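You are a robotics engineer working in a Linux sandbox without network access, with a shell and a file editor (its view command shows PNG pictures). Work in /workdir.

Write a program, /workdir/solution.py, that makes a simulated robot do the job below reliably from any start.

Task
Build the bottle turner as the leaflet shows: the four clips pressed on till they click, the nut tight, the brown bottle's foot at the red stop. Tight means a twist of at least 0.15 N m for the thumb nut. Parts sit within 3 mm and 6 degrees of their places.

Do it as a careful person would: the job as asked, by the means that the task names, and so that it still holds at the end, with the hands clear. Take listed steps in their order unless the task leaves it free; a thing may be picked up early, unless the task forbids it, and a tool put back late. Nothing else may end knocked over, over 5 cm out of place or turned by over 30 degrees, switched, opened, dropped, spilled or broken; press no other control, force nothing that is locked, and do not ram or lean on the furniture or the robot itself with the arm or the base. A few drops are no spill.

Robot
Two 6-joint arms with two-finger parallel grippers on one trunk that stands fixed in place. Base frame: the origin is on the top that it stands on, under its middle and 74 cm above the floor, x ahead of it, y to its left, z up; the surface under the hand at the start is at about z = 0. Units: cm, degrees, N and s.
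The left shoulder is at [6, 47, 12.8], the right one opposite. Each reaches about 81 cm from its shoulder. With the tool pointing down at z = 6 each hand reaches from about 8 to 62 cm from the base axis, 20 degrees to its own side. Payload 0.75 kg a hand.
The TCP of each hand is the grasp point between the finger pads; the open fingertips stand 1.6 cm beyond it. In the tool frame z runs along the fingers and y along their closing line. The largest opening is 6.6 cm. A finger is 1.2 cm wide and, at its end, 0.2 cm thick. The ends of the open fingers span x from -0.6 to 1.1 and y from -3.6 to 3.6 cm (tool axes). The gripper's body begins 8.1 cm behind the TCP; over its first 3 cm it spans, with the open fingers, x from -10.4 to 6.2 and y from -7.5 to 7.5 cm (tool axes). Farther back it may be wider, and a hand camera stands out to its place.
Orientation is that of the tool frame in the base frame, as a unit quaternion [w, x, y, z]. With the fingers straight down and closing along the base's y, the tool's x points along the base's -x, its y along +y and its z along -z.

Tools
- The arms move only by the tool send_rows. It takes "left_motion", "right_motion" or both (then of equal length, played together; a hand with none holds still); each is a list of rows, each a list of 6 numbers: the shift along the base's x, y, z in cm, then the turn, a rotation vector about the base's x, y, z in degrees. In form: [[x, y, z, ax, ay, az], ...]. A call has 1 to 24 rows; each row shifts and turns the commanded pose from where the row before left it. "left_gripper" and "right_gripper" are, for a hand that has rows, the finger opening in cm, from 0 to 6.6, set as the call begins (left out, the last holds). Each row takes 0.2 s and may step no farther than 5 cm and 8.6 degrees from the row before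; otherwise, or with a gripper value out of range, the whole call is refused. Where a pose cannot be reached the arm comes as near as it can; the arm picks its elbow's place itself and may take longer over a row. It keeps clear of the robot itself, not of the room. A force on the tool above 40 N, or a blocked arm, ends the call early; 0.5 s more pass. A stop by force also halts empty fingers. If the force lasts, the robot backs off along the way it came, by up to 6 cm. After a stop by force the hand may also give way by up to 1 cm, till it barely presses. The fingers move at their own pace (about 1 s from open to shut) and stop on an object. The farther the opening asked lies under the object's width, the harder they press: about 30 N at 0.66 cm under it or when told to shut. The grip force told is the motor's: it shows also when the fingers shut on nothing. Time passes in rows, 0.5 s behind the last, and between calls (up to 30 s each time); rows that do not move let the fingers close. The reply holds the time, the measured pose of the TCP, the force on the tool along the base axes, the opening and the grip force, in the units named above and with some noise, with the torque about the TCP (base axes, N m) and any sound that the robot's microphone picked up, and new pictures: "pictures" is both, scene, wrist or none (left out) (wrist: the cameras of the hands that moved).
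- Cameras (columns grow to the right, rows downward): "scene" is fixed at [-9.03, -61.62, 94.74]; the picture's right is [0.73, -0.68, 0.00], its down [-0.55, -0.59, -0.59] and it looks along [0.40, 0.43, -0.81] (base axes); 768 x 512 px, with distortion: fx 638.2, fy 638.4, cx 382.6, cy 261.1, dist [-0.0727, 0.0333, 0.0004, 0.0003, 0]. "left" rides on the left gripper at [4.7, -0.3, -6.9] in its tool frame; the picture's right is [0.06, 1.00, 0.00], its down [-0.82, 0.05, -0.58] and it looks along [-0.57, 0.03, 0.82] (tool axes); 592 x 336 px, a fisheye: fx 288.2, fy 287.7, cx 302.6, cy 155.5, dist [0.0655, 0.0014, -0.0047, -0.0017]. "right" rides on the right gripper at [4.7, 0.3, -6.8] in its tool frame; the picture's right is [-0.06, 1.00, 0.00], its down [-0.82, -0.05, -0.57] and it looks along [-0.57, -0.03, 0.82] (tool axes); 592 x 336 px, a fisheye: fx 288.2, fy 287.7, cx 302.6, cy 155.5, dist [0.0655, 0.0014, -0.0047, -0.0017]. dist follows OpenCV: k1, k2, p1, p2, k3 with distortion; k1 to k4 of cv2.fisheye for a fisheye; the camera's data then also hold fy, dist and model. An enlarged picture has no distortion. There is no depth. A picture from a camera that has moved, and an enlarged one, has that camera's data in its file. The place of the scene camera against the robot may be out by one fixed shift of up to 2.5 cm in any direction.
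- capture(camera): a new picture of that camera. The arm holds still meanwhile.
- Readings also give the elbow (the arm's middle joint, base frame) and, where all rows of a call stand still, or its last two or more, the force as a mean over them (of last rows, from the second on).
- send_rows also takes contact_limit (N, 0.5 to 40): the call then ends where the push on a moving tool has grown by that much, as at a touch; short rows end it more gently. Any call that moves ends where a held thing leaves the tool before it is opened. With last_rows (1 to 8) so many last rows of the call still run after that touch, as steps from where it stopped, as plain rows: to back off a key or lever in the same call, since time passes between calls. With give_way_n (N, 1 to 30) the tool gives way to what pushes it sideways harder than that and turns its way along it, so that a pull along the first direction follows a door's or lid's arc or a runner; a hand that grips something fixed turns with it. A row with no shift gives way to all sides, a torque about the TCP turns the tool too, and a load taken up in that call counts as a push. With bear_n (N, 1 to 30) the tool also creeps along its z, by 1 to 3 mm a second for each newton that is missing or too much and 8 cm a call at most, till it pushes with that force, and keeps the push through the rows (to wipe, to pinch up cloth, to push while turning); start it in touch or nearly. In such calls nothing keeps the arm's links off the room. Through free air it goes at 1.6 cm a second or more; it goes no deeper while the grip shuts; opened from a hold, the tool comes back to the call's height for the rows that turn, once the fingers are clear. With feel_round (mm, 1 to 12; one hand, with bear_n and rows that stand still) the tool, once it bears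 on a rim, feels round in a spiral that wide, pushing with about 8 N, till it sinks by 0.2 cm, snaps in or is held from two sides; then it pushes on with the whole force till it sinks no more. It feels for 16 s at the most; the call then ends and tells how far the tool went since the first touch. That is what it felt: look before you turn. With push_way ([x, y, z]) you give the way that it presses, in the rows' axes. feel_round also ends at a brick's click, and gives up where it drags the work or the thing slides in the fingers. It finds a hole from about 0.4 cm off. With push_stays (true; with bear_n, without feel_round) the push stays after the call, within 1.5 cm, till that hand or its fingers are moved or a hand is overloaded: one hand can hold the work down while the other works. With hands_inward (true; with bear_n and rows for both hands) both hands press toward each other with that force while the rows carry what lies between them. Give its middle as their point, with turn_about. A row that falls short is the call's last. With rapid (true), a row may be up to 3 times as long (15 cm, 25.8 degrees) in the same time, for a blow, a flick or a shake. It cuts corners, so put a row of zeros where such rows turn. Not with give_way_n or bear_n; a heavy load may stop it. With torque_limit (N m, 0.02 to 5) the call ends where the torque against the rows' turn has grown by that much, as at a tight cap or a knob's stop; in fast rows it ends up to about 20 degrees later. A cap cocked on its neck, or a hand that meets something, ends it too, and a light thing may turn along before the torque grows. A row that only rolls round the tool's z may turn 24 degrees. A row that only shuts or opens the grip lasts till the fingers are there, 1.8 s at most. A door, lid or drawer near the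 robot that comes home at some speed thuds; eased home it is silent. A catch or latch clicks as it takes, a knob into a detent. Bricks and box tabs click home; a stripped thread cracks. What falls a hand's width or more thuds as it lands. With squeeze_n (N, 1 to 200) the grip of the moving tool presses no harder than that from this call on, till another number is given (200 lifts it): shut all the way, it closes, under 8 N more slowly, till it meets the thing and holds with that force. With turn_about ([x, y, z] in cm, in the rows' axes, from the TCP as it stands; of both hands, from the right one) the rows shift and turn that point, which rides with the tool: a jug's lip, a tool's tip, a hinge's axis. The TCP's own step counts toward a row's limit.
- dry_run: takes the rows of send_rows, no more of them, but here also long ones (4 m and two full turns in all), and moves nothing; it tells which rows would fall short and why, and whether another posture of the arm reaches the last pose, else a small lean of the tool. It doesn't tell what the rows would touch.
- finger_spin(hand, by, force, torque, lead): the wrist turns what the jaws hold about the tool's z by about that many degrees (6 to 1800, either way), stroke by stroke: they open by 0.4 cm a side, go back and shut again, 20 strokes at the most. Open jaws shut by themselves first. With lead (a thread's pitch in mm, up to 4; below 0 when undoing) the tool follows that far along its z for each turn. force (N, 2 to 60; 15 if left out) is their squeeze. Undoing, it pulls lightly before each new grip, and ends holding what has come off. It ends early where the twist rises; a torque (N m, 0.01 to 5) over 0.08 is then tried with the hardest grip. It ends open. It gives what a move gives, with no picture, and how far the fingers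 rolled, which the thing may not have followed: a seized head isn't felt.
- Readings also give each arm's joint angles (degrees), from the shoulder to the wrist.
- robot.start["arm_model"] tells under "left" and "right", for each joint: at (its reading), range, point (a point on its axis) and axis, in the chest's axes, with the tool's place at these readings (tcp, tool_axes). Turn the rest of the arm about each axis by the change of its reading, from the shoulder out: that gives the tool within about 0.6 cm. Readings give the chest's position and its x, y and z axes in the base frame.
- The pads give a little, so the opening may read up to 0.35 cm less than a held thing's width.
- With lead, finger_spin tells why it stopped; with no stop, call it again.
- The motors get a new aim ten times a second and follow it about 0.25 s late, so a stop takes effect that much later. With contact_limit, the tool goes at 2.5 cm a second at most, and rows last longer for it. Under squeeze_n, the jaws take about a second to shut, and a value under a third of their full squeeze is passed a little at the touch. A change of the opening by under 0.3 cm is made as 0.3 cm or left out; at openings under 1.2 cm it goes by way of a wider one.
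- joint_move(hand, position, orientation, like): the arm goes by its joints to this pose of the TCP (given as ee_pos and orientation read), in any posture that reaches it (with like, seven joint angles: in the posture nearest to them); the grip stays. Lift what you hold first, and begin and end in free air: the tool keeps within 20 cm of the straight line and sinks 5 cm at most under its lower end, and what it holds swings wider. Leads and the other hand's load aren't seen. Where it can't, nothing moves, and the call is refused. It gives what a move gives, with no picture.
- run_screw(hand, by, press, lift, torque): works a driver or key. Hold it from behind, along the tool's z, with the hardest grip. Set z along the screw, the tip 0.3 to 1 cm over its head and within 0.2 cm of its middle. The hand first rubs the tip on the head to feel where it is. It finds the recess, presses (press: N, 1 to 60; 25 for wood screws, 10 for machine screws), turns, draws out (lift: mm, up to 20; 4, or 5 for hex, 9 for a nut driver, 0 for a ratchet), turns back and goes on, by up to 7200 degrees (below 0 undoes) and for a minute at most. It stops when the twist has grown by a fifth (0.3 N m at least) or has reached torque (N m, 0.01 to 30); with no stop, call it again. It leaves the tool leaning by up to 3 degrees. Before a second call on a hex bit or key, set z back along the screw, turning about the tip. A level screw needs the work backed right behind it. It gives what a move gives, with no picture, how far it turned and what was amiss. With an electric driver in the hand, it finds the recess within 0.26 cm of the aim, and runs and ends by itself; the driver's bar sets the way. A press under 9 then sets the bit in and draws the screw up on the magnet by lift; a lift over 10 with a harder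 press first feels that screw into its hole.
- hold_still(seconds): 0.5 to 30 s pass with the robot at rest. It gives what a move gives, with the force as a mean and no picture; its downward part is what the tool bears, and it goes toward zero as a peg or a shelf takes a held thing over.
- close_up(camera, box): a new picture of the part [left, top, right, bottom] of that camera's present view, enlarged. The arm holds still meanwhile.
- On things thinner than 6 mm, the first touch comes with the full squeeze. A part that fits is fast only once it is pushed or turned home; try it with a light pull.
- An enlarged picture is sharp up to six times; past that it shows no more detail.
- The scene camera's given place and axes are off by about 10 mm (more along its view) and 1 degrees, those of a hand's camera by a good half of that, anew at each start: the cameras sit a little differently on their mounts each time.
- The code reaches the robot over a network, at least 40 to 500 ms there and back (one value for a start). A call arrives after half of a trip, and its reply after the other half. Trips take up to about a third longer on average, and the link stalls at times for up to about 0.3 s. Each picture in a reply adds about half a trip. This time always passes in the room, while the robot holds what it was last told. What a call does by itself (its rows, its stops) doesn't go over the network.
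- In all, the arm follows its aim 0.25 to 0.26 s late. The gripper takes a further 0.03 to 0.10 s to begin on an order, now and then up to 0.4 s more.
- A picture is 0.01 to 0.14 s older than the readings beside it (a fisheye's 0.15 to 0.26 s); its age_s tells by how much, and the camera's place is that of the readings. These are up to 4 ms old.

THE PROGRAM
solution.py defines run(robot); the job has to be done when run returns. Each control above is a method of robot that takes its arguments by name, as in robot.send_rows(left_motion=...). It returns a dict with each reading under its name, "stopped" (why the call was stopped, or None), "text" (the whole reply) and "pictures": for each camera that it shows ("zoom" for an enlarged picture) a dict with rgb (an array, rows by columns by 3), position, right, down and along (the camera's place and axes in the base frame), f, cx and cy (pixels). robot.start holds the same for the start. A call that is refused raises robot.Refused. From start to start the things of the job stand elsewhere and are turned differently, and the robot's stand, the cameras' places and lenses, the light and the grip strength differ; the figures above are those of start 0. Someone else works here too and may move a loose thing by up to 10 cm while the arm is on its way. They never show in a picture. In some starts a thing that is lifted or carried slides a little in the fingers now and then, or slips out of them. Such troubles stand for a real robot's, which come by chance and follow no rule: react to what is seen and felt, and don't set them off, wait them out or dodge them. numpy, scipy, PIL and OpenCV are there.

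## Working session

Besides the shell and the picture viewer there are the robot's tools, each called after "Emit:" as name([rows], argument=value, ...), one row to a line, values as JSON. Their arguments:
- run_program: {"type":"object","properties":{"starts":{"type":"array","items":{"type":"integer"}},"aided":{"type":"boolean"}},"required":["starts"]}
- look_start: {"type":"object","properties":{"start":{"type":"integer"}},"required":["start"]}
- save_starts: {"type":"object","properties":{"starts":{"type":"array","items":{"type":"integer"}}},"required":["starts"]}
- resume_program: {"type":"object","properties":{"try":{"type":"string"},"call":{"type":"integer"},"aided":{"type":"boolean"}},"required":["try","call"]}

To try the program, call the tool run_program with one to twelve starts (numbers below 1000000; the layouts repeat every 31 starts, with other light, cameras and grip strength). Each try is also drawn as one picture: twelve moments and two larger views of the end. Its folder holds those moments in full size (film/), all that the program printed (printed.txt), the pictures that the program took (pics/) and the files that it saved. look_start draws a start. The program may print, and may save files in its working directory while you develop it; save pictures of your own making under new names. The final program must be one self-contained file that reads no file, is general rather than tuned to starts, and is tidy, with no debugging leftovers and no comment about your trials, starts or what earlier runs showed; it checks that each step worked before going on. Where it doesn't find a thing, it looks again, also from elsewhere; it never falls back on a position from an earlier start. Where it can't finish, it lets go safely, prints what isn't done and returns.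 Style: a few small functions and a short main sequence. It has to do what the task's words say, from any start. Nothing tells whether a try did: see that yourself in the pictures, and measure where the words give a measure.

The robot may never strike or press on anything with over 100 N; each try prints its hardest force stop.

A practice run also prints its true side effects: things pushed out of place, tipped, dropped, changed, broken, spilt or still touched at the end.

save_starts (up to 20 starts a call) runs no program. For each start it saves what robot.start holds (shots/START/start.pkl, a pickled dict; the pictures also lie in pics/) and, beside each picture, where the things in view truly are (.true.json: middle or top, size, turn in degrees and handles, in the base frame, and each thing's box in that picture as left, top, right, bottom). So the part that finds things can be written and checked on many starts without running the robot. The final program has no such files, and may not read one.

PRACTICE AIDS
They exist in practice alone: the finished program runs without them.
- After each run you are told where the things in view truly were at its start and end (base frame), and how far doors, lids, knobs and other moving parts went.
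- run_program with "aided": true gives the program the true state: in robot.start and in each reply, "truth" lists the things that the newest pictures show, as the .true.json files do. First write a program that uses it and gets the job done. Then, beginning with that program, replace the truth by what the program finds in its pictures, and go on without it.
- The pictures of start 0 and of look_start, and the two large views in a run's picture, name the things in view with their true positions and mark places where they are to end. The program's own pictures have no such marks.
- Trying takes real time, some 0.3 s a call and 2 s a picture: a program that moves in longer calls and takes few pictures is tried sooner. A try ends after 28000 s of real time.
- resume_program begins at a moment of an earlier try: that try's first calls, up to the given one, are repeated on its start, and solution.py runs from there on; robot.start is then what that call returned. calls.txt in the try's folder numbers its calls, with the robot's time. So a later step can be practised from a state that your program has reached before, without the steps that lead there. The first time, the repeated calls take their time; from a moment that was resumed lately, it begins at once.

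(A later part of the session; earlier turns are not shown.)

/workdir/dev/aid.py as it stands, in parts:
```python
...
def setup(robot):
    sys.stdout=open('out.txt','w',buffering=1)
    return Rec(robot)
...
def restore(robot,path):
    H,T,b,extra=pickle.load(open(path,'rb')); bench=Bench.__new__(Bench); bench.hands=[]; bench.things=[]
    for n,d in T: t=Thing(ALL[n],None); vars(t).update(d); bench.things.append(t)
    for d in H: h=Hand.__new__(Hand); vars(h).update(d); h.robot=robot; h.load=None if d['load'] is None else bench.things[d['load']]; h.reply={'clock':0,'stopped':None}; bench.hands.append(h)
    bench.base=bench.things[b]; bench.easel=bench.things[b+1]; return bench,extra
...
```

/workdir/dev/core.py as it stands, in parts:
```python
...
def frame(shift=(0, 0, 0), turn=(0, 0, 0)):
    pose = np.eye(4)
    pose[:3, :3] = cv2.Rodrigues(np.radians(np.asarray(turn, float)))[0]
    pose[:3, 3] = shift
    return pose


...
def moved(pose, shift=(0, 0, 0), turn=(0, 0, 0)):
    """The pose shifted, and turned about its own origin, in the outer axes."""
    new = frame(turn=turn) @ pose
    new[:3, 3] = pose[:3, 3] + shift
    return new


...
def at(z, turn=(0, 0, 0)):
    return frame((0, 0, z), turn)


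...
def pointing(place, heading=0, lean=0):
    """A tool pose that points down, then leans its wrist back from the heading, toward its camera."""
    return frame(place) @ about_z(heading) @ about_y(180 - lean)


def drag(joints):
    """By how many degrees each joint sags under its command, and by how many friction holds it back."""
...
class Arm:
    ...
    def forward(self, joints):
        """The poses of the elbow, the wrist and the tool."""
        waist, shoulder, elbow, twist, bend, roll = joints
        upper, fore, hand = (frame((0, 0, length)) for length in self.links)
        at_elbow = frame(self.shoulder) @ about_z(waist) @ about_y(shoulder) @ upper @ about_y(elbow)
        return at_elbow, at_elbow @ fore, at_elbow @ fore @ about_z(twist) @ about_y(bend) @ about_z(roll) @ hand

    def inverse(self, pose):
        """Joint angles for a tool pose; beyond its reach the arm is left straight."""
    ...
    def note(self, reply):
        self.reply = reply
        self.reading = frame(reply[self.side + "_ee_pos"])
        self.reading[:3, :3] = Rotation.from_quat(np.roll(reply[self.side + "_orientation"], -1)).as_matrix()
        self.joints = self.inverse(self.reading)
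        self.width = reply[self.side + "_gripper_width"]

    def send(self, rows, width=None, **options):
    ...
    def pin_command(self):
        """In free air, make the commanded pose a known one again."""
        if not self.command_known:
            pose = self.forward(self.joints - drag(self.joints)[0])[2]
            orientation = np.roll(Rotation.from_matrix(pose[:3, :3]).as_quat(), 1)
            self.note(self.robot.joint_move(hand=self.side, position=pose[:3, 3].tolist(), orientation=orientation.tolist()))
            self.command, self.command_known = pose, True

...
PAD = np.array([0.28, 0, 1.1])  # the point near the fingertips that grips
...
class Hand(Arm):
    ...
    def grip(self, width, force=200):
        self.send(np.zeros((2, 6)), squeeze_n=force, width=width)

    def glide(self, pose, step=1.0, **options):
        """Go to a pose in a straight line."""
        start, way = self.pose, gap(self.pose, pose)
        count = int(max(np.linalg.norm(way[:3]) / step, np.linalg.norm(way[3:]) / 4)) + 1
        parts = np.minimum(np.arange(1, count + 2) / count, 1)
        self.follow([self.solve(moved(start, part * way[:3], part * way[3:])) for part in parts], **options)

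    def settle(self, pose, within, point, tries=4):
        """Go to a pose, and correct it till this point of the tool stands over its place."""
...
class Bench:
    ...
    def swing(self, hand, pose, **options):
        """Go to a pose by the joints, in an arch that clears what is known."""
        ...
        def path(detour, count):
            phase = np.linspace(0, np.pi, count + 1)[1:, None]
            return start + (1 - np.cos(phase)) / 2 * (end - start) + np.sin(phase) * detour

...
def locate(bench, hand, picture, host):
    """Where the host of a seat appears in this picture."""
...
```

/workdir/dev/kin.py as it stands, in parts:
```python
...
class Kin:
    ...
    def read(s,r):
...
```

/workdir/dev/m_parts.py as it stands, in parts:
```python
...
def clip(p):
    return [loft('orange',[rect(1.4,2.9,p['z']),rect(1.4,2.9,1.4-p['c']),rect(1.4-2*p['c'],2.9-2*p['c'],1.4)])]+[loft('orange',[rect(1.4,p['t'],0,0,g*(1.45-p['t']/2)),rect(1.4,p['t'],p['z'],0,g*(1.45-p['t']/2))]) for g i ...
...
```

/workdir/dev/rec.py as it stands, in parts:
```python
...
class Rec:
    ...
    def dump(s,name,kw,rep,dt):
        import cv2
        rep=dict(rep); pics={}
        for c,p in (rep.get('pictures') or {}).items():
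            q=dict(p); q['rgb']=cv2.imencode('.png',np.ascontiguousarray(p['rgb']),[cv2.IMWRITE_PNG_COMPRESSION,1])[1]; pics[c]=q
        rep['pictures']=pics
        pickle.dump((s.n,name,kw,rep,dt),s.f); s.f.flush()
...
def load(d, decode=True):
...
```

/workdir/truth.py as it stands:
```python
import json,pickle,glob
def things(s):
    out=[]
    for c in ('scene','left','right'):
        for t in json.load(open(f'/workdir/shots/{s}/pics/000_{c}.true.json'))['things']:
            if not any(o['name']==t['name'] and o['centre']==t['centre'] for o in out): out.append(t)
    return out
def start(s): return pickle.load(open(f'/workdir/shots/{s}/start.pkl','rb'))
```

```bash
cd /workdir && cat dev/aid.py dev/rec.py dev/show.py dev/replay.py dev/pics.py; cat solution.py; cat dev/k5.py; cat build.py
```

```text
import sys; sys.path[:0]=['/workdir/dev','/workdir']
from rec import Rec
import core
from core import *
np.set_printoptions(precision=2,suppress=True,linewidth=220)
KINDS={'stop peg':PEG,'bearing block':BLOCK,'roller':ROLLER,'bearing clip':CLIP,'hopper post':POST,'catch pan':PAN,'small brown bottle':BOTTLE,'hopper arm':ARM,'sand hopper':HOPPER}
def tw(T): return gap(np.eye(4),T)
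def setup(robot):
    sys.stdout=open('out.txt','w',buffering=1)
    return Rec(robot)
def from_truth(bench,T):
    b=[t for t in T if t['name']=='turner base'][0]; B=frame([*b['centre'][:2],0],[0,0,b['yaw']]); C=bench.base.pose@inv(B); print('world shift',tw(C))
    for t in T:
        if t['name'] in KINDS: k=KINDS[t['name']]; bench.add(k,C@frame([*t['centre'][:2],0],[0,0,t['yaw']])@k.rests[0])
def of(bench,kind): return [t for t in bench.things if t.kind is kind]
def compare(bench,T):
    b=[t for t in T if t['name']=='turner base'][0]; B=frame([*b['centre'][:2],0],[0,0,b['yaw']]); C=bench.base.pose@inv(B); print('world shift',tw(C))
    for t in T:
        if t['name'] in KINDS:
            k=KINDS[t['name']]; G=C@frame([*t['centre'][:2],0],[0,0,t['yaw']])@k.rests[0]
            ds=[gap(G,th.pose) for th in of(bench,k) if th.pose is not None]; print('  ',t['name'],min(ds,key=lambda d:np.linalg.norm(d[:2]))[[0,1,5]] if ds else None)

import pickle,os,glob
ALL={k.name:k for k in vars(core).values() if isinstance(k,Kind)}; ALL.update({k.name+'/s':k.support for k in list(ALL.values()) if k.support})
NAME={id(k):n for n,k in ALL.items()}
def save(bench,robot,tag,extra=None):
    H=[{k:v for k,v in vars(h).items() if k not in('robot','reply','load')} for h in bench.hands]
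    for d,h in zip(H,bench.hands): d['load']=bench.things.index(h.load) if h.load else None
    T=[(NAME[id(t.kind)],{k:v for k,v in vars(t).items() if k!='kind'}) for t in bench.things]
    pickle.dump((H,T,bench.things.index(bench.base),extra),open('state_%d.pkl'%robot.n,'wb')); print('== SAVED',robot.n,tag,bench.hands[0].reply['clock'],bench.hands[1].reply['clock'])
def restore(robot,path):
    H,T,b,extra=pickle.load(open(path,'rb')); bench=Bench.__new__(Bench); bench.hands=[]; bench.things=[]
    for n,d in T: t=Thing(ALL[n],None); vars(t).update(d); bench.things.append(t)
    for d in H: h=Hand.__new__(Hand); vars(h).update(d); h.robot=robot; h.load=None if d['load'] is None else bench.things[d['load']]; h.reply={'clock':0,'stopped':None}; bench.hands.append(h)
    bench.base=bench.things[b]; bench.easel=bench.things[b+1]; return bench,extra
def truth_rel(h,name):
    T=h.robot.capture(camera='scene')['truth']; b=[t for t in T if t['name']=='turner base']
    for t in T:
        if t['name']==name and b:
            B=frame([*b[0]['centre'][:2],0],[0,0,b[0]['yaw']]); c=apply(inv(B),t['centre'])
            if abs(c[0])<17 and abs(c[1])<9: print('   TRUE',name,c,t['yaw']-b[0]['yaw'],t['tilt'],t['foot_top_z'])
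import pickle, time, numpy as np
class Rec:
    """Records every call and reply into log.pkl."""
    def __init__(s, robot):
        s.r=robot; s.start=robot.start; s.Refused=robot.Refused; s.n=0; s.f=open('log.pkl','wb'); s.dump('start',{},robot.start,0)
    def dump(s,name,kw,rep,dt):
        import cv2
        rep=dict(rep); pics={}
        for c,p in (rep.get('pictures') or {}).items():
            q=dict(p); q['rgb']=cv2.imencode('.png',np.ascontiguousarray(p['rgb']),[cv2.IMWRITE_PNG_COMPRESSION,1])[1]; pics[c]=q
        rep['pictures']=pics
        pickle.dump((s.n,name,kw,rep,dt),s.f); s.f.flush()
    def __getattr__(s,name):
        def call(**kw):
            t=time.time(); rep=getattr(s.r,name)(**kw); s.n+=1; s.dump(name,kw,rep,time.time()-t); return rep
        return call
def load(d, decode=True):
    import cv2
    out=[]
    with open(d+'/log.pkl','rb') as f:
        while True:
            try: e=pickle.load(f)
            except Exception: break
            if decode:
                for p in e[3]['pictures'].values(): p['rgb']=cv2.imdecode(p['rgb'],1)
            out.append(e)
    return out
"""show.py run first last : montage of the close-ups between two calls, and a list of the calls"""
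from tools import *
log=load('../runs/'+sys.argv[1]); a,b=int(sys.argv[2]),int(sys.argv[3]); ims=[];lab=[]
for n,name,kw,rep,dt in log[a:b+1]:
    if name=='close_up': ims.append(np.ascontiguousarray(rep['pictures']['zoom']['rgb'][:,:,::-1])); lab.append(str(n))
    elif len(sys.argv)>4:
        side=sys.argv[4]; print(n,name,len(kw.get(side+'_motion',[])),{k:v for k,v in kw.items() if 'motion' not in k and k not in('position','orientation')},rep.get(side+'_ee_pos'),rep.get(side+'_ft_force'),rep.get(side+'_gripper_width'),rep.get('stopped') or '',[l for l in rep['text'].split('\n') if 'heard' in l or 'reach' in l or 'short' in l] or '')
if ims: montage(ims,'../tmp/m.png',min(len(ims),4),min(1,2.6/min(len(ims),4)),lab)
"""Replay a recorded run offline: feeds the logged replies to a program."""
import sys; sys.path[:0]=['/workdir/dev','/workdir']
from rec import load
class Stop(Exception): pass
class Replay:
    class Refused(Exception): pass
    def __init__(s,d,upto=10**9): s.log=load(d); s.start=s.log[0][3]; s.n=0; s.upto=upto
    def __getattr__(s,name):
        def call(**kw):
            s.n+=1
            if s.n>=len(s.log) or s.n>s.upto: raise Stop
            assert s.log[s.n][1]==name,(s.n,name,s.log[s.n][1]); return s.log[s.n][3]
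        return call
"""pictures of a run with corrected camera poses, from a saved state"""
from aid import *
from tools import overlay,param_fit,montage,load
def pictures(run,state):
    log=load('../runs/'+run); cur=[None]
    class R:
        def close_up(s,**k): return cur[0][3]
    bench,extra=restore(R(),'../runs/'+state); out={}
    for e in log:
        cur[0]=e
        for h in bench.hands:
            if h.side+'_gripper_width' in e[3]: h.note(e[3])
            if e[1]=='close_up' and e[2]['camera']==h.side: P=h.look(); P.tool=h.pose; P.width=h.width; out[e[0]]=P
    return bench,out,log
import sys; sys.path.insert(0,'/workdir/dev')
from aid import *
def run(robot):
    robot=setup(robot)
    bench,_=restore(robot,'/workdir/runs/019_start11/state_35.pkl'); L,R=bench.hands; L.note(robot.hold_still(seconds=.5)); h=L; rng=np.random.default_rng(0); out=[]
    h.grip(0)
    for p,hd,ln in [((22,10,0),-66,0),((22,10,0),-90,28),((22,10,0),-30,28),((18,-3,0),-76,20),((18,-3,0),-110,30),((36,48,0),0,-15),((36,48,0),50,25)]:
        T=pointing(p,hd,ln)@at(-1.55); bench.swing(h,moved(T,(0,0,3)))
        for k in range(7):
            h.settle(moved(T,(0,0,.9)),.2,PAD,2); h.glide(moved(T,(0,0,-.3)),.3,free=False); q0=h.joints; c0=h.inverse(h.command)
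            d=np.r_[rng.uniform(-.7,.7,2),-rng.uniform(.6,1.5),rng.uniform(-1.5,1.5,3)]
            h.send([d/5]*5+[d*0]*3); out.append((q0,c0,h.joints,h.inverse(h.command),h.reply['left_mean force'],h.reply['stopped']))
            h.send([-d/2]*2); h.pin_command()
        h.glide(moved(T,(0,0,5)),free=False)
    pickle.dump(out,open('press.pkl','wb'))
from pics import *
out=pickle.load(open('../runs/023_start11/press.pkl','rb'))
class R: start=pickle.load(open('../shots/11/start.pkl','rb'))
A=Arm(R,'left'); S=[]
for q0,c0,q,c,F,st in out:
    if st: print(st[:60]); continue
    tip=lambda q:(A.forward(q)[2]@at(1.55))[:3,3]
    J=np.stack([(tip(q+d)-tip(q))*1e3 for d in np.eye(6)*1e-3],1)*180/np.pi/100
    sag,fr=drag(q); e=c+sag-q; way=np.clip((q-q0)/.1,-1,1)
    S.append((J,e,fr,way,np.array(F),tip(q)-tip(q0)))
def res(x):
    C=x[:6]; r=[]
    for k,(J,e,fr,way,F,_) in enumerate(S):
        f=x[7+3*k:10+3*k]; sig=np.hypot(.12,fr*.5)
        r+=[(e+C*(J.T@f)-x[6]*fr*np.where(abs(way)>.9,way,np.sign(e)*.6))/sig,(f-F)/[7,7,3]]
    return np.concatenate(r)
x0=np.r_[1.3,.22,.25,2,1.5,2,1,np.concatenate([s[4] for s in S])]
r=least_squares(res,x0,loss='soft_l1'); cov=np.linalg.pinv(r.jac.T@r.jac); print('deg/Nm',r.x[:7],np.sqrt(np.diag(cov))[:7],'rms',r.fun.reshape(-1,9).std(0))
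for k in range(0,len(S),4): print(S[k][1],S[k][4],r.x[7+3*k:10+3*k],S[k][5])
import glob,sys
src=''.join(open(f).read() for f in sorted(glob.glob('/workdir/src/[a-z]_*.py')))
open('/workdir/dev/core.py','w').write(src)
```

```bash
cd /workdir/dev && python3 show.py 023_start11 0 20 left; cat ../runs/023_start11/out.txt | head; cat ../runs/023_start11/calls.txt | tail -22 | cut -c1-200; ls ../runs/023_start11
```

```text
0 start 0 {} [23.59, 39.85, 27.18] [6.8, -0.6, 6.6] 6.6  
1 hold_still 0 {'seconds': 0.5} [23.58, 39.86, 27.16] [6.4, -0.7, 6.0] 6.6  
2 send_rows 2 {'squeeze_n': 200, 'left_gripper': 0.0} [23.56, 39.85, 27.18] [4.6, -0.9, 1.6] 0.0  
3 send_rows 24 {} [21.78, 10.39, 5.65] [-3.0, 7.2, 0.9] 0.0  
4 send_rows 2 {} [21.6, 10.31, 5.16] [-2.1, 7.3, 1.0] 0.0  
5 send_rows 4 {} [21.55, 10.54, 2.6] [0.0, -1.7, 5.1] 0.0  
6 send_rows 2 {} [21.8, 10.32, 2.65] [-4.5, 9.2, -0.4] 0.0  
7 send_rows 6 {} [21.84, 10.23, 1.77] [1.7, -1.6, 18.3] 0.0  
8 send_rows 8 {} [21.87, 10.24, 1.78] [-3.9, 10.1, 34.6] 0.0  
9 send_rows 2 {} [21.84, 10.25, 1.78] [-4.0, 9.8, 13.8] 0.0  
10 send_rows 2 {} [22.0, 10.03, 3.0] [-1.8, 1.3, -6.3] 0.0  
11 send_rows 2 {} [21.89, 10.27, 2.36] [0.5, -1.7, 3.4] 0.0  
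12 send_rows 5 {} [21.86, 10.36, 1.76] [-1.0, 9.1, 17.7] 0.0  
13 send_rows 8 {} [21.88, 10.36, 1.76] [-8.3, 17.8, 27.4] 0.0  
14 send_rows 2 {} [21.87, 10.35, 1.76] [-2.6, 10.6, 16.3] 0.0  
15 send_rows 2 {} [21.87, 10.07, 2.64] [-0.1, 2.3, -6.3] 0.0  
16 send_rows 5 {} [21.86, 10.15, 1.74] [-0.3, -1.0, 19.5] 0.0  
17 send_rows 8 {} [21.79, 10.09, 1.79] [-1.3, 2.2, 0.0] 0.0 stopped in row 6 (left hand): the force on the tool passed its limit at 44 N (the readings are from after the stop); the commanded pose is now the measured one 
  settle 1 [ 0.16 -0.2   0.  ]
  settle 1 [ 0.07 -0.14  0.29]
  settle 1 [0.09 0.06 0.02]
31 107.0 s close_up
32 116.2 s send_rows
33 116.3 s close_up
34 129.6 s send_rows
35 131.2 s send_rows
36 132.3 s hold_still
37 134.2 s send_rows
38 139.8 s send_rows
39 140.8 s send_rows
40 142.2 s send_rows
41 143.3 s send_rows
42 145.1 s send_rows
43 147.3 s send_rows
44 148.3 s send_rows
45 149.3 s send_rows
46 150.4 s send_rows
47 152.0 s send_rows
48 154.2 s send_rows
49 155.2 s send_rows
50 156.2 s send_rows
51 157.8 s send_rows
52 159.5 s send_rows
calls.txt
film
film.png
log.pkl
out.txt
printed.txt
solution.py
```

View /workdir/runs/023_start11/film.png

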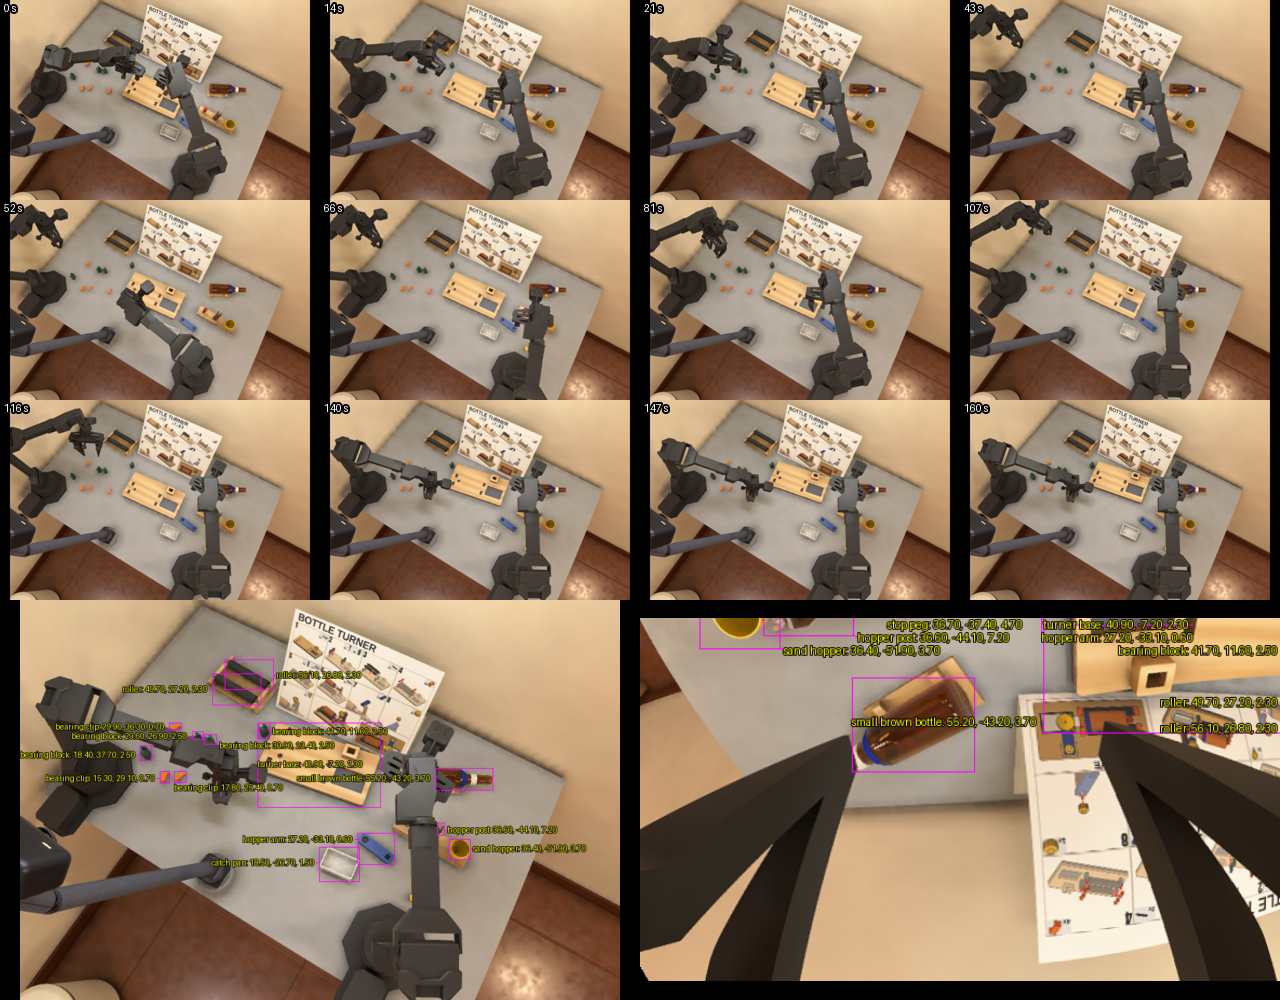

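```bash
cd /workdir && cat runs/023_start11/printed.txt | cut -c1-250 | tail -30; python3 -c "
import truth
for t in truth.things(11): print(t['name'],t['centre'],t['yaw'])"
```

```text
Traceback (most recent call last):
  File "solution.py", line 12, in run
    h.send([d/5]*5+[d*0]*3); out.append((q0,c0,h.joints,h.inverse(h.command),h.reply['left_mean force'],h.reply['stopped']))
                                                                             ~~~~~~~^^^^^^^^^^^^^^^^^^^
KeyError: 'left_mean force'
turner base [32.4, -8.8, 2.3] -86.0
bearing block [18.4, 37.7, 2.5] -64.0
bearing block [29.6, 26.9, 2.5] -97.0
bearing block [30.9, 23.4, 2.5] -117.0
bearing block [41.7, 11.6, 2.5] -104.0
roller [49.7, 27.2, 2.3] -94.0
roller [56.1, 26.8, 2.3] -94.0
small brown bottle [55.2, -43.2, 3.7] -62.0
stop peg [36.7, -37.4, 4.7] 89.0
hopper post [36.6, -44.1, 7.2] -91.0
hopper arm [27.2, -33.1, 0.6] 171.0
sand hopper [36.4, -51.9, 3.7] 89.0
catch pan [18.5, -26.7, 1.5] -84.0
bearing clip [29.9, 36.3, 0.7] -110.0
bearing clip [15.3, 29.1, 0.7] -74.0
bearing clip [17.8, 25.4, 0.7] -105.0
```

```bash
cd /workdir
cat > solution.py <<'E'
import sys; sys.path.insert(0,'/workdir/dev')
from aid import *
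def run(robot):
    robot=setup(robot)
    bench,_=restore(robot,'/workdir/runs/019_start11/state_35.pkl'); L,R=bench.hands; L.note(robot.hold_still(seconds=.5)); h=L; rng=np.random.default_rng(0); out=[]
    h.grip(0)
    for p,hd,ln in [((21,12,0),-66,0),((21,12,0),-90,28),((21,12,0),-30,28),((17,-3,0),-76,20),((17,-3,0),-110,30),((40,48,0),0,-15),((40,48,0),50,25)]:
        T=pointing(p,hd,ln)@at(-1.55); bench.swing(h,moved(T,(0,0,3)))
        for k in range(7):
            h.settle(moved(T,(0,0,.9)),.2,PAD,2); h.glide(moved(T,(0,0,.1)),.3,free=False); q0=h.joints; c0=h.inverse(h.command)
            d=np.r_[rng.uniform(-.6,.6,2),-rng.uniform(.4,1.0),rng.uniform(-1.5,1.5,3)]
            h.send([d/5]*5+[d*0]*3); out.append((q0,c0,h.joints,h.inverse(h.command),h.reply.get('left_mean force'),h.reply['stopped']))
            pickle.dump(out,open('press.pkl','wb'))
            h.send([[0,0,.6,0,0,0]]*2); h.pin_command()
        h.glide(moved(T,(0,0,5)),free=False)
E
```

```text
(no output)
```

Emit:
resume_program(try="019_start11", call=35)

```text
start 11: the program ran to its end; ended at 494 s after 237 calls; force stops 13, the hardest at 53 N; side effects: none; picture: runs/024_start11/film.png
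truly, at the start (base frame, cm): turner base middle [32.4, -8.8, 2.3], turned -86.0 degrees; bearing block middle [18.4, 37.7, 2.5], turned -64.0 degrees; bearing block middle [29.6, 26.9, 2.5], turned -97.0 degrees; bearing block middle [30.9, 23.4, 2.5], turned -117.0 degrees; bearing block middle [41.7, 11.6, 2.5], turned -104.0 degrees; roller middle [49.7, 27.2, 2.3], turned -94.0 degrees; roller middle [56.1, 26.8, 2.3], turned -94.0 degrees; small brown bottle middle [55.2, -43.2, 3.7], turned -62.0 degrees; stop peg middle [36.7, -37.4, 4.7], turned 89.0 degrees; hopper post middle [36.6, -44.1, 7.2], turned -91.0 degrees; hopper arm middle [27.2, -33.1, 0.6], turned 171.0 degrees; sand hopper middle [36.4, -51.9, 3.7], turned 89.0 degrees; catch pan middle [18.5, -26.7, 1.5], turned -84.0 degrees; bearing clip middle [29.9, 36.3, 0.7], turned -110.0 degrees; bearing clip middle [15.3, 29.1, 0.7], turned -74.0 degrees; bearing clip middle [17.8, 25.4, 0.7], turned -105.0 degrees
truly, at the end (base frame, cm): turner base middle [32.4, -8.8, 2.3], turned -86.0 degrees; bearing block middle [18.4, 37.7, 2.5], turned -64.0 degrees; bearing block middle [29.6, 26.9, 2.5], turned -97.0 degrees; bearing block middle [30.9, 23.4, 2.5], turned -117.0 degrees; bearing block middle [41.7, 11.6, 2.5], turned -104.0 degrees; roller middle [49.7, 27.2, 2.3], turned -94.0 degrees; roller middle [56.1, 26.8, 2.3], turned -94.0 degrees; small brown bottle middle [55.2, -43.2, 3.7], turned -62.0 degrees; stop peg middle [36.7, -37.4, 4.7], turned 89.0 degrees; hopper post middle [36.6, -44.1, 7.2], turned -91.0 degrees; hopper arm middle [27.2, -33.1, 0.6], turned 171.0 degrees; sand hopper middle [36.4, -51.9, 3.7], turned 89.0 degrees; catch pan middle [18.5, -26.7, 1.5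], turned -84.0 degrees; bearing clip middle [29.9, 36.3, 0.7], turned -110.0 degrees; bearing clip middle [15.3, 29.1, 0.7], turned -74.0 degrees; bearing clip middle [17.8, 25.4, 0.7], turned -105.0 degrees
```

```bash
cd /workdir/dev && sed -i 's/023_start11/024_start11/' k5.py && sed -i 's/if st: print(st\[:60\]); continue/if st: continue/' k5.py && python3 k5.py
```

```text
deg/Nm [2.72e-03 3.89e-01 1.68e-01 1.48e+00 1.32e+00 4.23e+09 7.03e-01] [0.02 0.02 0.03 0.39 0.44 0.   0.11] rms [3.31 0.86 2.42 0.18 0.13 5.19 0.89 1.17 0.66]
[ 0.48  0.9   0.79 -0.35 -0.13  1.2 ] [-0.57 -0.87  3.35] [-0.49  1.07  5.6 ] [ 0.07 -0.35  0.01]
[-0.19  4.29 -0.86  0.32 -0.42 -0.85] [-8.89 17.34 22.36] [-0.92  1.55 22.43] [-0.   -0.   -0.01]
[ 0.21  2.81  1.48 -0.62 -0.68  1.25] [-2.23  2.14 25.72] [-1.35 20.33 26.91] [0.06 0.03 0.01]
[ 0.27  2.99  1.58 -0.71 -1.64 -0.68] [-4.19  4.13 28.12] [-5.43  9.6  28.48] [ 0.01 -0.    0.01]
[ 0.09  2.27  0.66  0.91 -0.72 -0.59] [-3.15 10.19 16.93] [-6.87  6.04 14.27] [ 0.07 -0.25  0.02]
[-0.66  2.38  0.86  1.32 -0.49 -1.49] [ 0.54  7.07 16.25] [-7.5   5.15 14.43] [ 0.    0.01 -0.01]
[-0.44  3.66  0.18  1.02 -1.15 -0.55] [-6.15 22.87 18.57] [-3.61  7.85 18.04] [ 0.04 -0.11  0.01]
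[ 0.28  2.53  1.14 -0.41 -1.13  0.55] [ 8.83  2.26 16.42] [ 1.29  2.12 20.55] [-0.07 -0.06 -0.14]
[ 0.43  2.94  1.25 -0.06 -1.34  0.15] [ 9.44  0.46 18.63] [ 1.7   1.09 23.36] [-0.07 -0.02 -0.05]
```

```bash
cd /workdir/dev && cat > k5.py <<'E'
from pics import *
out=pickle.load(open('../runs/024_start11/press.pkl','rb'))
class R: start=pickle.load(open('../shots/11/start.pkl','rb'))
A=Arm(R,'left'); S=[]
for q0,c0,q,c,F,st in out:
    if st: continue
    tip=lambda q:A.forward(q)[2]@frame((.28,0,1.55))
    J=np.stack([gap(tip(q),tip(q+d))*1e3 for d in np.eye(6)*1e-3],1)*np.repeat([180/np.pi/100,1],3)[:,None]
    sag,fr=drag(q); e=c+sag-q; way=np.clip((q-q0)/.1,-1,1)
    S.append((J,e,fr,way,np.array(F),gap(tip(q0),tip(q)),q))
print(len(S))
def res(x,C0):
    C=np.exp(x[:6]); r=[]
    for k,(J,e,fr,way,F,_,q) in enumerate(S):
        f=x[7+6*k:13+6*k]; mv=abs(way)>.9; sig=np.hypot(.12,fr*np.where(mv,.25,.6))
        r+=[(e+C*(J.T@f)-x[6]*fr*np.where(mv,way,np.sign(e)*.5))/sig,(f-np.r_[F,0,0,0])/[6,6,2.5,.04,.04,.06]]
    return np.r_[np.concatenate(r),(x[:6]-np.log(C0))/1]
for C0 in ([1.33,.216,.252,5.5,1.55,5.5],[.5,.5,.5,2,2,2]):
    x0=np.r_[np.log(C0),1,np.concatenate([np.r_[s[4],0,0,0] for s in S])]
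    r=least_squares(res,x0,loss='soft_l1',args=(C0,)); cov=np.linalg.pinv(r.jac.T@r.jac); print('deg/Nm',np.exp(r.x[:6]),r.x[6],np.sqrt(np.diag(cov))[:7],'rms',r.fun[:-6].reshape(-1,12).std(0))
for k in range(0,len(S),2): print(S[k][6].round(0),S[k][1],S[k][4],r.x[7+6*k:10+6*k],S[k][5][:3])
E
python3 k5.py
```

```text
36
deg/Nm [ 27.62   0.47   0.13  59.09   0.52 134.65] 0.9969565558718936 [1.26 0.04 0.34 0.8  0.07 1.5  0.11] rms [0.04 1.26 3.26 0.04 1.87 0.02 0.93 1.26 1.33 0.53 0.79 0.3 ]
deg/Nm [  0.03   0.4    0.16   1.8    1.71 111.23] 0.7827898198864969 [0.76 0.04 0.15 0.26 0.36 1.32 0.09] rms [3.85 0.94 3.31 0.19 0.11 0.01 1.04 1.37 0.93 0.05 0.05 0.2 ]
[-28. -19. 103.  -1.  86.  -5.] [ 0.48  0.9   0.79 -0.35 -0.13  1.2 ] [-0.57 -0.87  3.35] [-0.38  0.82  4.85] [ 0.06 -0.36  0.01]
[-66.  28. 100.  -3.  53.   5.] [-0.12  4.09 -1.07 -0.26 -1.45 -0.04] [-9.94 23.45 27.02] [-0.3   3.6  23.85] [-0.01 -0.03 -0.07]
[-66.  28.  99.  -2.  54.   4.] [-0.19  4.29 -0.86  0.32 -0.42 -0.85] [-8.89 17.34 22.36] [-0.47  0.94 22.61] [-0.   -0.   -0.01]
[-66.  27. 101.  -3.  51.   5.] [-0.39  3.46  0.64  0.5  -0.55 -0.69] [ 0.1  -1.2  29.59] [-1.73  0.76 28.42] [0.01 0.   0.  ]
[-58.  17. 123. -51.  20.  79.] [ 0.21  2.81  1.48 -0.62 -0.68  1.25] [-2.23  2.14 25.72] [-1.04 19.7  27.76] [ 0.05  0.03 -0.  ]
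[-79.  20. 118.  45.  32. -84.] [ 0.1   3.2   0.9   0.15 -1.34 -1.75] [-5.63  8.55 25.73] [-8.95  9.1  22.73] [0.02 0.   0.  ]
[-78.  19. 119.  45.  30. -82.] [ 0.27  2.99  1.58 -0.71 -1.64 -0.68] [-4.19  4.13 28.12] [-6.62  8.74 28.52] [ 0.02 -0.    0.01]
[-77.  19. 120.  47.  28. -83.] [-0.3   2.56  1.67 -1.25 -2.33 -0.72] [ 4.39  0.72 25.92] [-0.69  8.42 25.2 ] [ 0.05 -0.01  0.03]
[-77.  37.  86.  -2.  36.   3.] [ 0.09  2.27  0.66  0.91 -0.72 -0.59] [-3.15 10.19 16.93] [-5.86  5.8  15.02] [ 0.07 -0.25  0.01]
[-76.  38.  85.  -3.  37.   5.] [ 0.3   2.87  0.51  1.17 -0.79 -0.4 ] [-6.38 18.26 18.56] [-6.72  6.34 17.28] [-0.01 -0.03  0.01]
[-78.  37.  86.   1.  37.  -1.] [-0.66  2.38  0.86  1.32 -0.49 -1.49] [ 0.54  7.07 16.25] [-6.37  5.16 15.45] [ 0.    0.01 -0.01]
[-69.  37.  89. -35.  36.  70.] [-0.16  3.3  -0.01  1.74 -0.93 -0.83] [-7.37 19.99 15.41] [-4.31  3.63 13.89] [ 0.17 -0.24 -0.02]
[-69.  38.  89. -38.  36.  73.] [-0.44  3.66  0.18  1.02 -1.15 -0.55] [-6.15 22.87 18.57] [-2.47  7.17 17.  ] [ 0.05 -0.11  0.01]
[-68.  37.  90. -40.  34.  75.] [ 0.5   3.4   0.88 -0.56 -1.06  1.41] [-4.32  6.78 16.86] [ 2.09 12.85 15.73] [ 0.08 -0.09  0.  ]
[ 2. 29. 98. -1. 66.  5.] [ 0.28  2.53  1.14 -0.41 -1.13  0.55] [ 8.83  2.26 16.42] [ 2.71  1.87 21.89] [-0.07 -0.06 -0.15]
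[ 2. 30. 98. -0. 67.  5.] [ 0.2   3.54  1.2  -0.85 -1.9   1.09] [ 2.72  3.14 26.08] [ 2.69  3.04 28.4 ] [-0.05  0.01 -0.14]
[ 2. 30. 97. -1. 67.  5.] [ 0.43  2.94  1.25 -0.06 -1.34  0.15] [ 9.44  0.46 18.63] [ 3.36  1.07 24.7 ] [-0.07 -0.02 -0.05]
[ 2. 31. 96. -1. 68.  6.] [ 0.71  2.72  0.44  0.56 -2.12  0.3 ] [-3.19 -2.5  18.17] [-0.59 -0.94 17.53] [ 0.02  0.03 -0.04]
```

```bash
cd /workdir/dev && cat > k6.py <<'E'
exec(open('k5.py').read().split('def res')[0])
T=np.array([-(s[0][:3].T@s[4]) for s in S]); E=np.array([s[1] for s in S])
for j in range(5):
    A_=np.c_[T[:,j],np.ones(len(T))]; c=np.linalg.lstsq(A_,E[:,j],rcond=None)[0]; print(j,c,np.std(A_@c-E[:,j]),np.corrcoef(T[:,j],E[:,j])[0,1], 'orth',np.std(E[:,j])/np.std(T[:,j]))
for k in range(0,len(S),3): print(T[k],E[k])
E
python3 k6.py
```

```text
36
0 [0.3  0.07] 0.37627761533299403 0.6303417228396857 orth 0.4738558089164473
1 [0.09 2.34] 0.6959633770315405 0.30599494454744247 orth 0.297194955754535
2 [0.16 0.26] 0.37792108745234193 0.831024436320926 orth 0.19768375227969928
3 [0.48 0.14] 0.7266059721975807 0.3373874221977059 orth 1.4263425594019092
4 [ 0.05 -0.97] 0.5688147989243382 0.1733865702967626 orth 0.30811639084281434
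[0.24 0.8  1.1  0.23 0.09 0.  ] [ 0.48  0.9   0.79 -0.35 -0.13  1.2 ]
[-1.    8.06  3.78 -0.35 -0.91 -0.  ] [-0.65  2.89 -0.2  -0.04 -0.93 -0.92]
[ 0.14 11.31  7.54  0.24  0.31  0.  ] [-0.39  3.46  0.64  0.5  -0.55 -0.69]
[-0.43  9.57  4.83  0.57 -0.02  0.01] [-0.02  2.97  1.01  0.53 -0.89  0.03]
[ 0.82  9.72  5.48 -0.87 -0.19 -0.01] [ 0.27  2.99  1.58 -0.71 -1.64 -0.68]
[-0.09  8.32  0.44 -0.2  -2.25 -0.03] [-0.12  3.32  0.65  1.   -1.12 -1.28]
[ 1.11  7.05 -1.08  0.29 -2.65  0.01] [ 0.3   2.87  0.51  1.17 -0.79 -0.4 ]
[0.33 8.39 5.88 0.04 1.61 0.  ] [ 0.21  2.71  0.94 -0.12 -0.14 -0.04]
[ 0.44  6.57 -2.6  -0.2  -3.39  0.04] [-0.44  3.66  0.18  1.02 -1.15 -0.55]
[-1.31 11.72  4.83  0.7  -0.22  0.01] [-0.12  3.77  0.82 -0.52 -1.21  1.42]
[-1.03  9.06  5.82 -0.59 -0.88 -0.01] [ 0.2   3.54  1.2  -0.85 -1.9   1.09]
[ 1.69  6.28  1.94  1.07 -2.13  0.02] [ 1.45  3.89  0.81  0.14 -1.36  0.84]
```

```bash
cd /workdir
cat runs/021_start11/solution.py; cat runs/022_start11/solution.py; cat runs/019_start11/solution.py; head -40 runs/021_start11/out.txt | cut -c1-200
```

```text
import sys; sys.path.insert(0,'/workdir/dev')
from aid import *
def run(robot):
    robot=setup(robot)
    bench,_=restore(robot,'/workdir/runs/019_start11/state_81.pkl'); L,R=bench.hands; R.note(robot.start if 'right_ee_pos' in robot.start else robot.hold_still(seconds=.5))
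    post=of(bench,POST)[0]; arm=of(bench,ARM)[0]; nut=of(bench,NUT)[0]; h=R
    core.LEANS=[24]
    P=bench.plan(R,nut,post.pose@at(12.6)); print('plan %.2f'%P.cost,'lean',np.degrees(np.arcsin(-P.grasp[2,0])),P.width)
    take(bench,P)
    az=np.degrees(np.arctan2(*(post.pose[:2,3]-h.shoulder[:2])[::-1])); G=frame(apply(post.pose,[0,0,12.6]),(0,0,az))
    print([round(bench.effort(h,G@about_z(a)@P.grasp,3.3,2,nut),2) for a in range(-90,91,15)])
    A,B=55,-55
    bench.swing(h,G@about_z(A)@at(4)@inv(h.hold))
    def see(withnut):
        pic=h.look(NEAR); cov=bench.covers(pic,arm,post,nut)+[(NUT.shape,h.pose@h.hold if not withnut else G@at(up))]
        f=fit(pic,ARM.shape,arm.pose,spread(arm.pose,arm.pose,(.2,.2,.3),(5,1,2)),cov); c=apply(f.pose,[0,3.85,1.2])
        s='arm %.2f %s %s'%(f.score,tw(inv(arm.pose)@f.pose),c)
        if withnut:
            g=frame(c*[1,1,0]+[0,0,G[2,3]+up]); n=fit(pic,NUT.shape,g,spread(g,g,(.06,.06,.2),(.5,.5,.1)),pic.fingers); s+=' nut %.2f %s'%(n.score,n.pose[:3,3]-c)
        print(s); G[:2,3]=c[:2]
    for up in (2.8,1.2):
        see(False); h.settle(G@about_z(A)@at(up)@inv(h.hold),.1,h.hold[:3,3])
    save(bench,robot,'hover',(G,P.grasp))
    lower(h,G@about_z(A),.45); up=.7; tool=inv(h.hold)
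    def turn(a,b,z,**o):
        h.follow([h.solve(G@about_z(x)@at(z)@tool) for x in np.r_[np.linspace(a,b,16)[1:],b]],free=False,**o)
        r=h.reply; print('  turn',tw(inv(G@at(z))@h.pose@inv(tool)),r['right_ft_force'],r['right_moment'],'%.3f'%(np.array(r['right_moment'])@h.pose[:3,2]),h.width,r['stopped'],sound(h),r['clock'])
    for k in range(34):
        turn(A,B,up-(.25 if k==0 else 0),torque_limit=.3)
        if h.reply['stopped']: break
        up=max(up-.03,0); h.follow([h.solve(G@about_z(B)@at(up)@tool)]*2,free=False,width=3.5); h.load=None; tool=P.grasp
        turn(B,A,up)
        if k%3==0: see(True)
        h.settle(G@about_z(A)@at(up)@tool,.12,PAD,2); h.grip(0,15)
    h.follow([h.joints]*3,free=False,width=3.6); h.glide(h.pose@at(-4)); see(True)
import sys; sys.path.insert(0,'/workdir/dev')
from aid import *
def run(robot):
    robot=setup(robot)
    bench,(G,tool)=restore(robot,'/workdir/runs/021_start11/state_19.pkl'); L,R=bench.hands; R.note(robot.start)
    post=of(bench,POST)[0]; arm=of(bench,ARM)[0]; nut=of(bench,NUT)[0]; h=R; h.load=None; h.command_known=False; h.pin_command()
    A,B=55,-55; up=.12
    def turn(a,b,z,n=16,**o):
        h.follow([h.solve(G@about_z(x)@at(z)@tool) for x in np.r_[np.linspace(a,b,n)[1:],b]],free=False,**o)
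        r=h.reply; print('  turn',tw(inv(G@at(z))@h.pose@inv(tool)),r['right_ft_force'],r['right_moment'],'%.3f'%(np.array(r['right_moment'])@h.pose[:3,2]),h.width,r['right_finger_force'],r['stopped'],sound(h),r['clock'])
    stops=0
    for k in range(6):
        h.pin_command(); h.settle(G@about_z(A)@at(up)@tool,.12,PAD,3); h.grip(0)
        turn(A,B,up,torque_limit=.22); st=h.reply['stopped']
        for _ in range(2):
            h.note(robot.hold_still(seconds=.5)); print('   still',np.array(h.reply['right_moment'])@h.pose[:3,2])
        h.send(np.zeros((2,6)),width=3.5); stops+=bool(st)
        if stops==2: break
        h.pin_command(); turn(tw(inv(G)@h.pose@inv(tool))[5],A,up)
    h.pin_command(); h.glide(h.pose@at(-5)); nut.pose=G; nut.seat=inv(bench.base.pose)@G
    save(bench,robot,'hopper')
    hop=of(bench,HOPPER)[0]; P=bench.plan(R,hop,arm.pose@frame((0,-3.65,1.2-2.6))); print('plan %.2f'%P.cost,'lean',np.degrees(np.arcsin(-P.grasp[2,0])),P.width)
    take(bench,P); h.look(NEAR); goal=put(bench,P,arm); h.look(NEAR); release(bench,P,arm,goal)
    bench.swing(h,pointing(goal[:3,3]+[-6,-8,8],53,50)); h.look(NEAR); park(bench,h)
import sys; sys.path.insert(0,'/workdir/dev')
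from aid import *
def run(robot):
    robot=setup(robot)
    bench=Bench(robot); survey_base(bench); search(bench,bench.hands,list(STOCK)); compare(bench,robot.start['truth'])
    L,R=bench.hands; park(bench,L)
    def do(kind,h,host,seat):
        save(bench,robot,kind.name)
        P=min((bench.plan(h,th,host.pose@seat) for th in bench.loose(kind)),key=lambda p:p.cost)
        print('plan %.2f'%P.cost,'lean',np.degrees(np.arcsin(-P.grasp[2,0])),P.width); take(bench,P); goal=put(bench,P,host)
        release(bench,P,host,goal); return P.thing
    B=bench.base
    post=do(POST,R,B,frame((7.8,5.5,1.2)))
    arm=do(ARM,R,B,frame((7.8,1.65,12.6)))
    save(bench,robot,'end')
plan 2.29 lean 24.000000000000014 2.5
see thumb nut 0.84 0.73 253 [ 0.08  0.23 -0.09 -0.02  0.01 -0.34]
  settle 1 [ 0.11  0.04 -0.03]
  settle 1 [-0.02 -0.05 -0.08]
see thumb nut 0.75 0.62 350 [ 0.09  0.07  0.11 -0.02 -0.17 -0.03]
  settle 0 [-0.08  0.04  0.08]
grip 2.42 [-0.07 -0.08 -0.06 -0.1   0.11 -0.01]
[np.float64(0.83), np.float64(0.85), np.float64(0.75), np.float64(0.67), np.float64(0.68), np.float64(0.78), np.float64(0.83), np.float64(0.85), np.float64(0.75), np.float64(0.67), np.float64(0.68), n
arm 0.80 [-0.09 -0.07 -0.47  6.17  0.08  0.41] [ 38.18 -15.93  13.74]
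  settle 1 [-0.04  0.09 -0.02]
arm 0.76 [-0.1  -0.1  -0.38  6.46  0.22  0.41] [ 38.14 -15.93  13.85]
  settle 3 [ 0.03  0.03 -0.03]
== SAVED 19 hover 0 254.8
  lower 0.45 [ 0.11 -0.04  0.67  0.04 -0.48 -0.14] [2.8, 1.4, 7.7] None []
  turn [  0.11  -0.16   0.25  -0.09  -0.57 -55.06] [-3.7, -9.4, -1.0] [0.19, -0.06, 0.12] -0.027 2.42 None [] 259.8
  turn [-0.01 -0.06  0.03 -0.09 -0.01 54.93] [-10.2, -6.0, -3.0] [0.02, -0.21, -0.08] -0.012 3.5 None [] 264.9
arm 0.81 [ 0.01 -0.11 -0.25  6.37 -1.92  0.29] [ 38.13 -15.99  13.97] nut 0.58 [0.08 0.05 0.49]
  settle 1 [-0.03 -0.06  0.06]
  turn [  0.06   0.06  -0.04  -0.25  -0.09 -55.14] [-6.0, -9.8, -0.1] [0.29, -0.05, 0.14] -0.007 2.45 None [] 271.8
  turn [-0.06 -0.07  0.06  0.04  0.25 54.72] [-10.1, -5.1, -3.6] [0.0, -0.18, -0.08] 0.001 3.47 None [] 276.6
  settle 0 [-0.    0.09 -0.06]
  turn [  0.03   0.03   0.14   0.12  -0.65 -54.92] [-5.5, -8.4, 0.9] [0.24, -0.14, 0.12] -0.001 2.45 None [] 282.6
  turn [-0.06  0.01  0.12 -0.1  -0.1  54.75] [-9.8, -6.7, -3.4] [0.02, -0.22, -0.14] 0.038 3.53 None [] 287.5
  settle 0 [ 0.05  0.03 -0.12]
  turn [  0.07   0.07   0.13   0.42  -0.24 -54.89] [-4.6, -7.5, -0.8] [0.17, 0.0, 0.07] 0.004 2.45 None [] 293.4
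  turn [-0.01  0.01  0.1   0.12  0.19 54.9 ] [-10.5, -5.5, -3.0] [0.03, -0.19, -0.1] 0.014 3.53 None [] 298.3
arm 0.81 [-0.01 -0.09 -0.25  6.73 -1.86 -0.09] [ 38.14 -16.    13.99] nut 0.58 [0.08 0.06 0.38]
  settle 1 [-0.   -0.08 -0.12]
  turn [  0.02  -0.09   0.07   0.51  -0.15 -55.12] [-4.7, -8.9, 0.2] [0.35, -0.12, 0.12] 0.039 2.42 None [] 305.7
  turn [-0.07  0.02  0.12 -0.12 -0.09 54.82] [-9.6, -5.8, -4.1] [0.04, -0.17, -0.1] 0.021 3.53 None [] 311.2
  settle 0 [ 0.07  0.04 -0.12]
  turn [  0.     0.04   0.15   0.    -0.22 -55.33] [-4.9, -9.1, -0.8] [0.32, -0.13, 0.13] 0.020 2.42 None [] 317.6
  turn [-0.03 -0.06  0.04  0.08 -0.02 54.62] [-9.7, -5.6, -2.6] [0.02, -0.19, -0.11] 0.023 3.5 None [] 322.4
  settle 0 [-0.02  0.07 -0.04]
  turn [  0.01   0.1    0.03   0.36   0.04 -55.28] [-6.0, -8.3, -1.3] [0.24, -0.04, 0.09] 0.016 2.39 None [] 328.4
  turn [-0.04  0.02  0.05  0.04  0.07 55.03] [-8.2, -5.4, -2.1] [-0.05, -0.05, -0.03] 0.010 3.5 None [] 333.2
arm 0.80 [-0.03 -0.05 -0.23  6.6  -1.67  0.03] [ 38.18 -15.97  14.  ] nut 0.58 [0.09 0.05 0.31]
  settle 1 [-0.02 -0.05 -0.06]
  turn [  0.    -0.02   0.07   0.17  -0.54 -54.93] [-5.1, -10.0, -0.3] [0.24, -0.04, 0.14] -0.027 2.36 None [] 340.1
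  turn [-0.15  0.03  0.03  0.04  0.07 55.03] [-9.7, -6.0, -2.5] [0.03, -0.19, -0.06] -0.023 3.47 None [] 344.9
```

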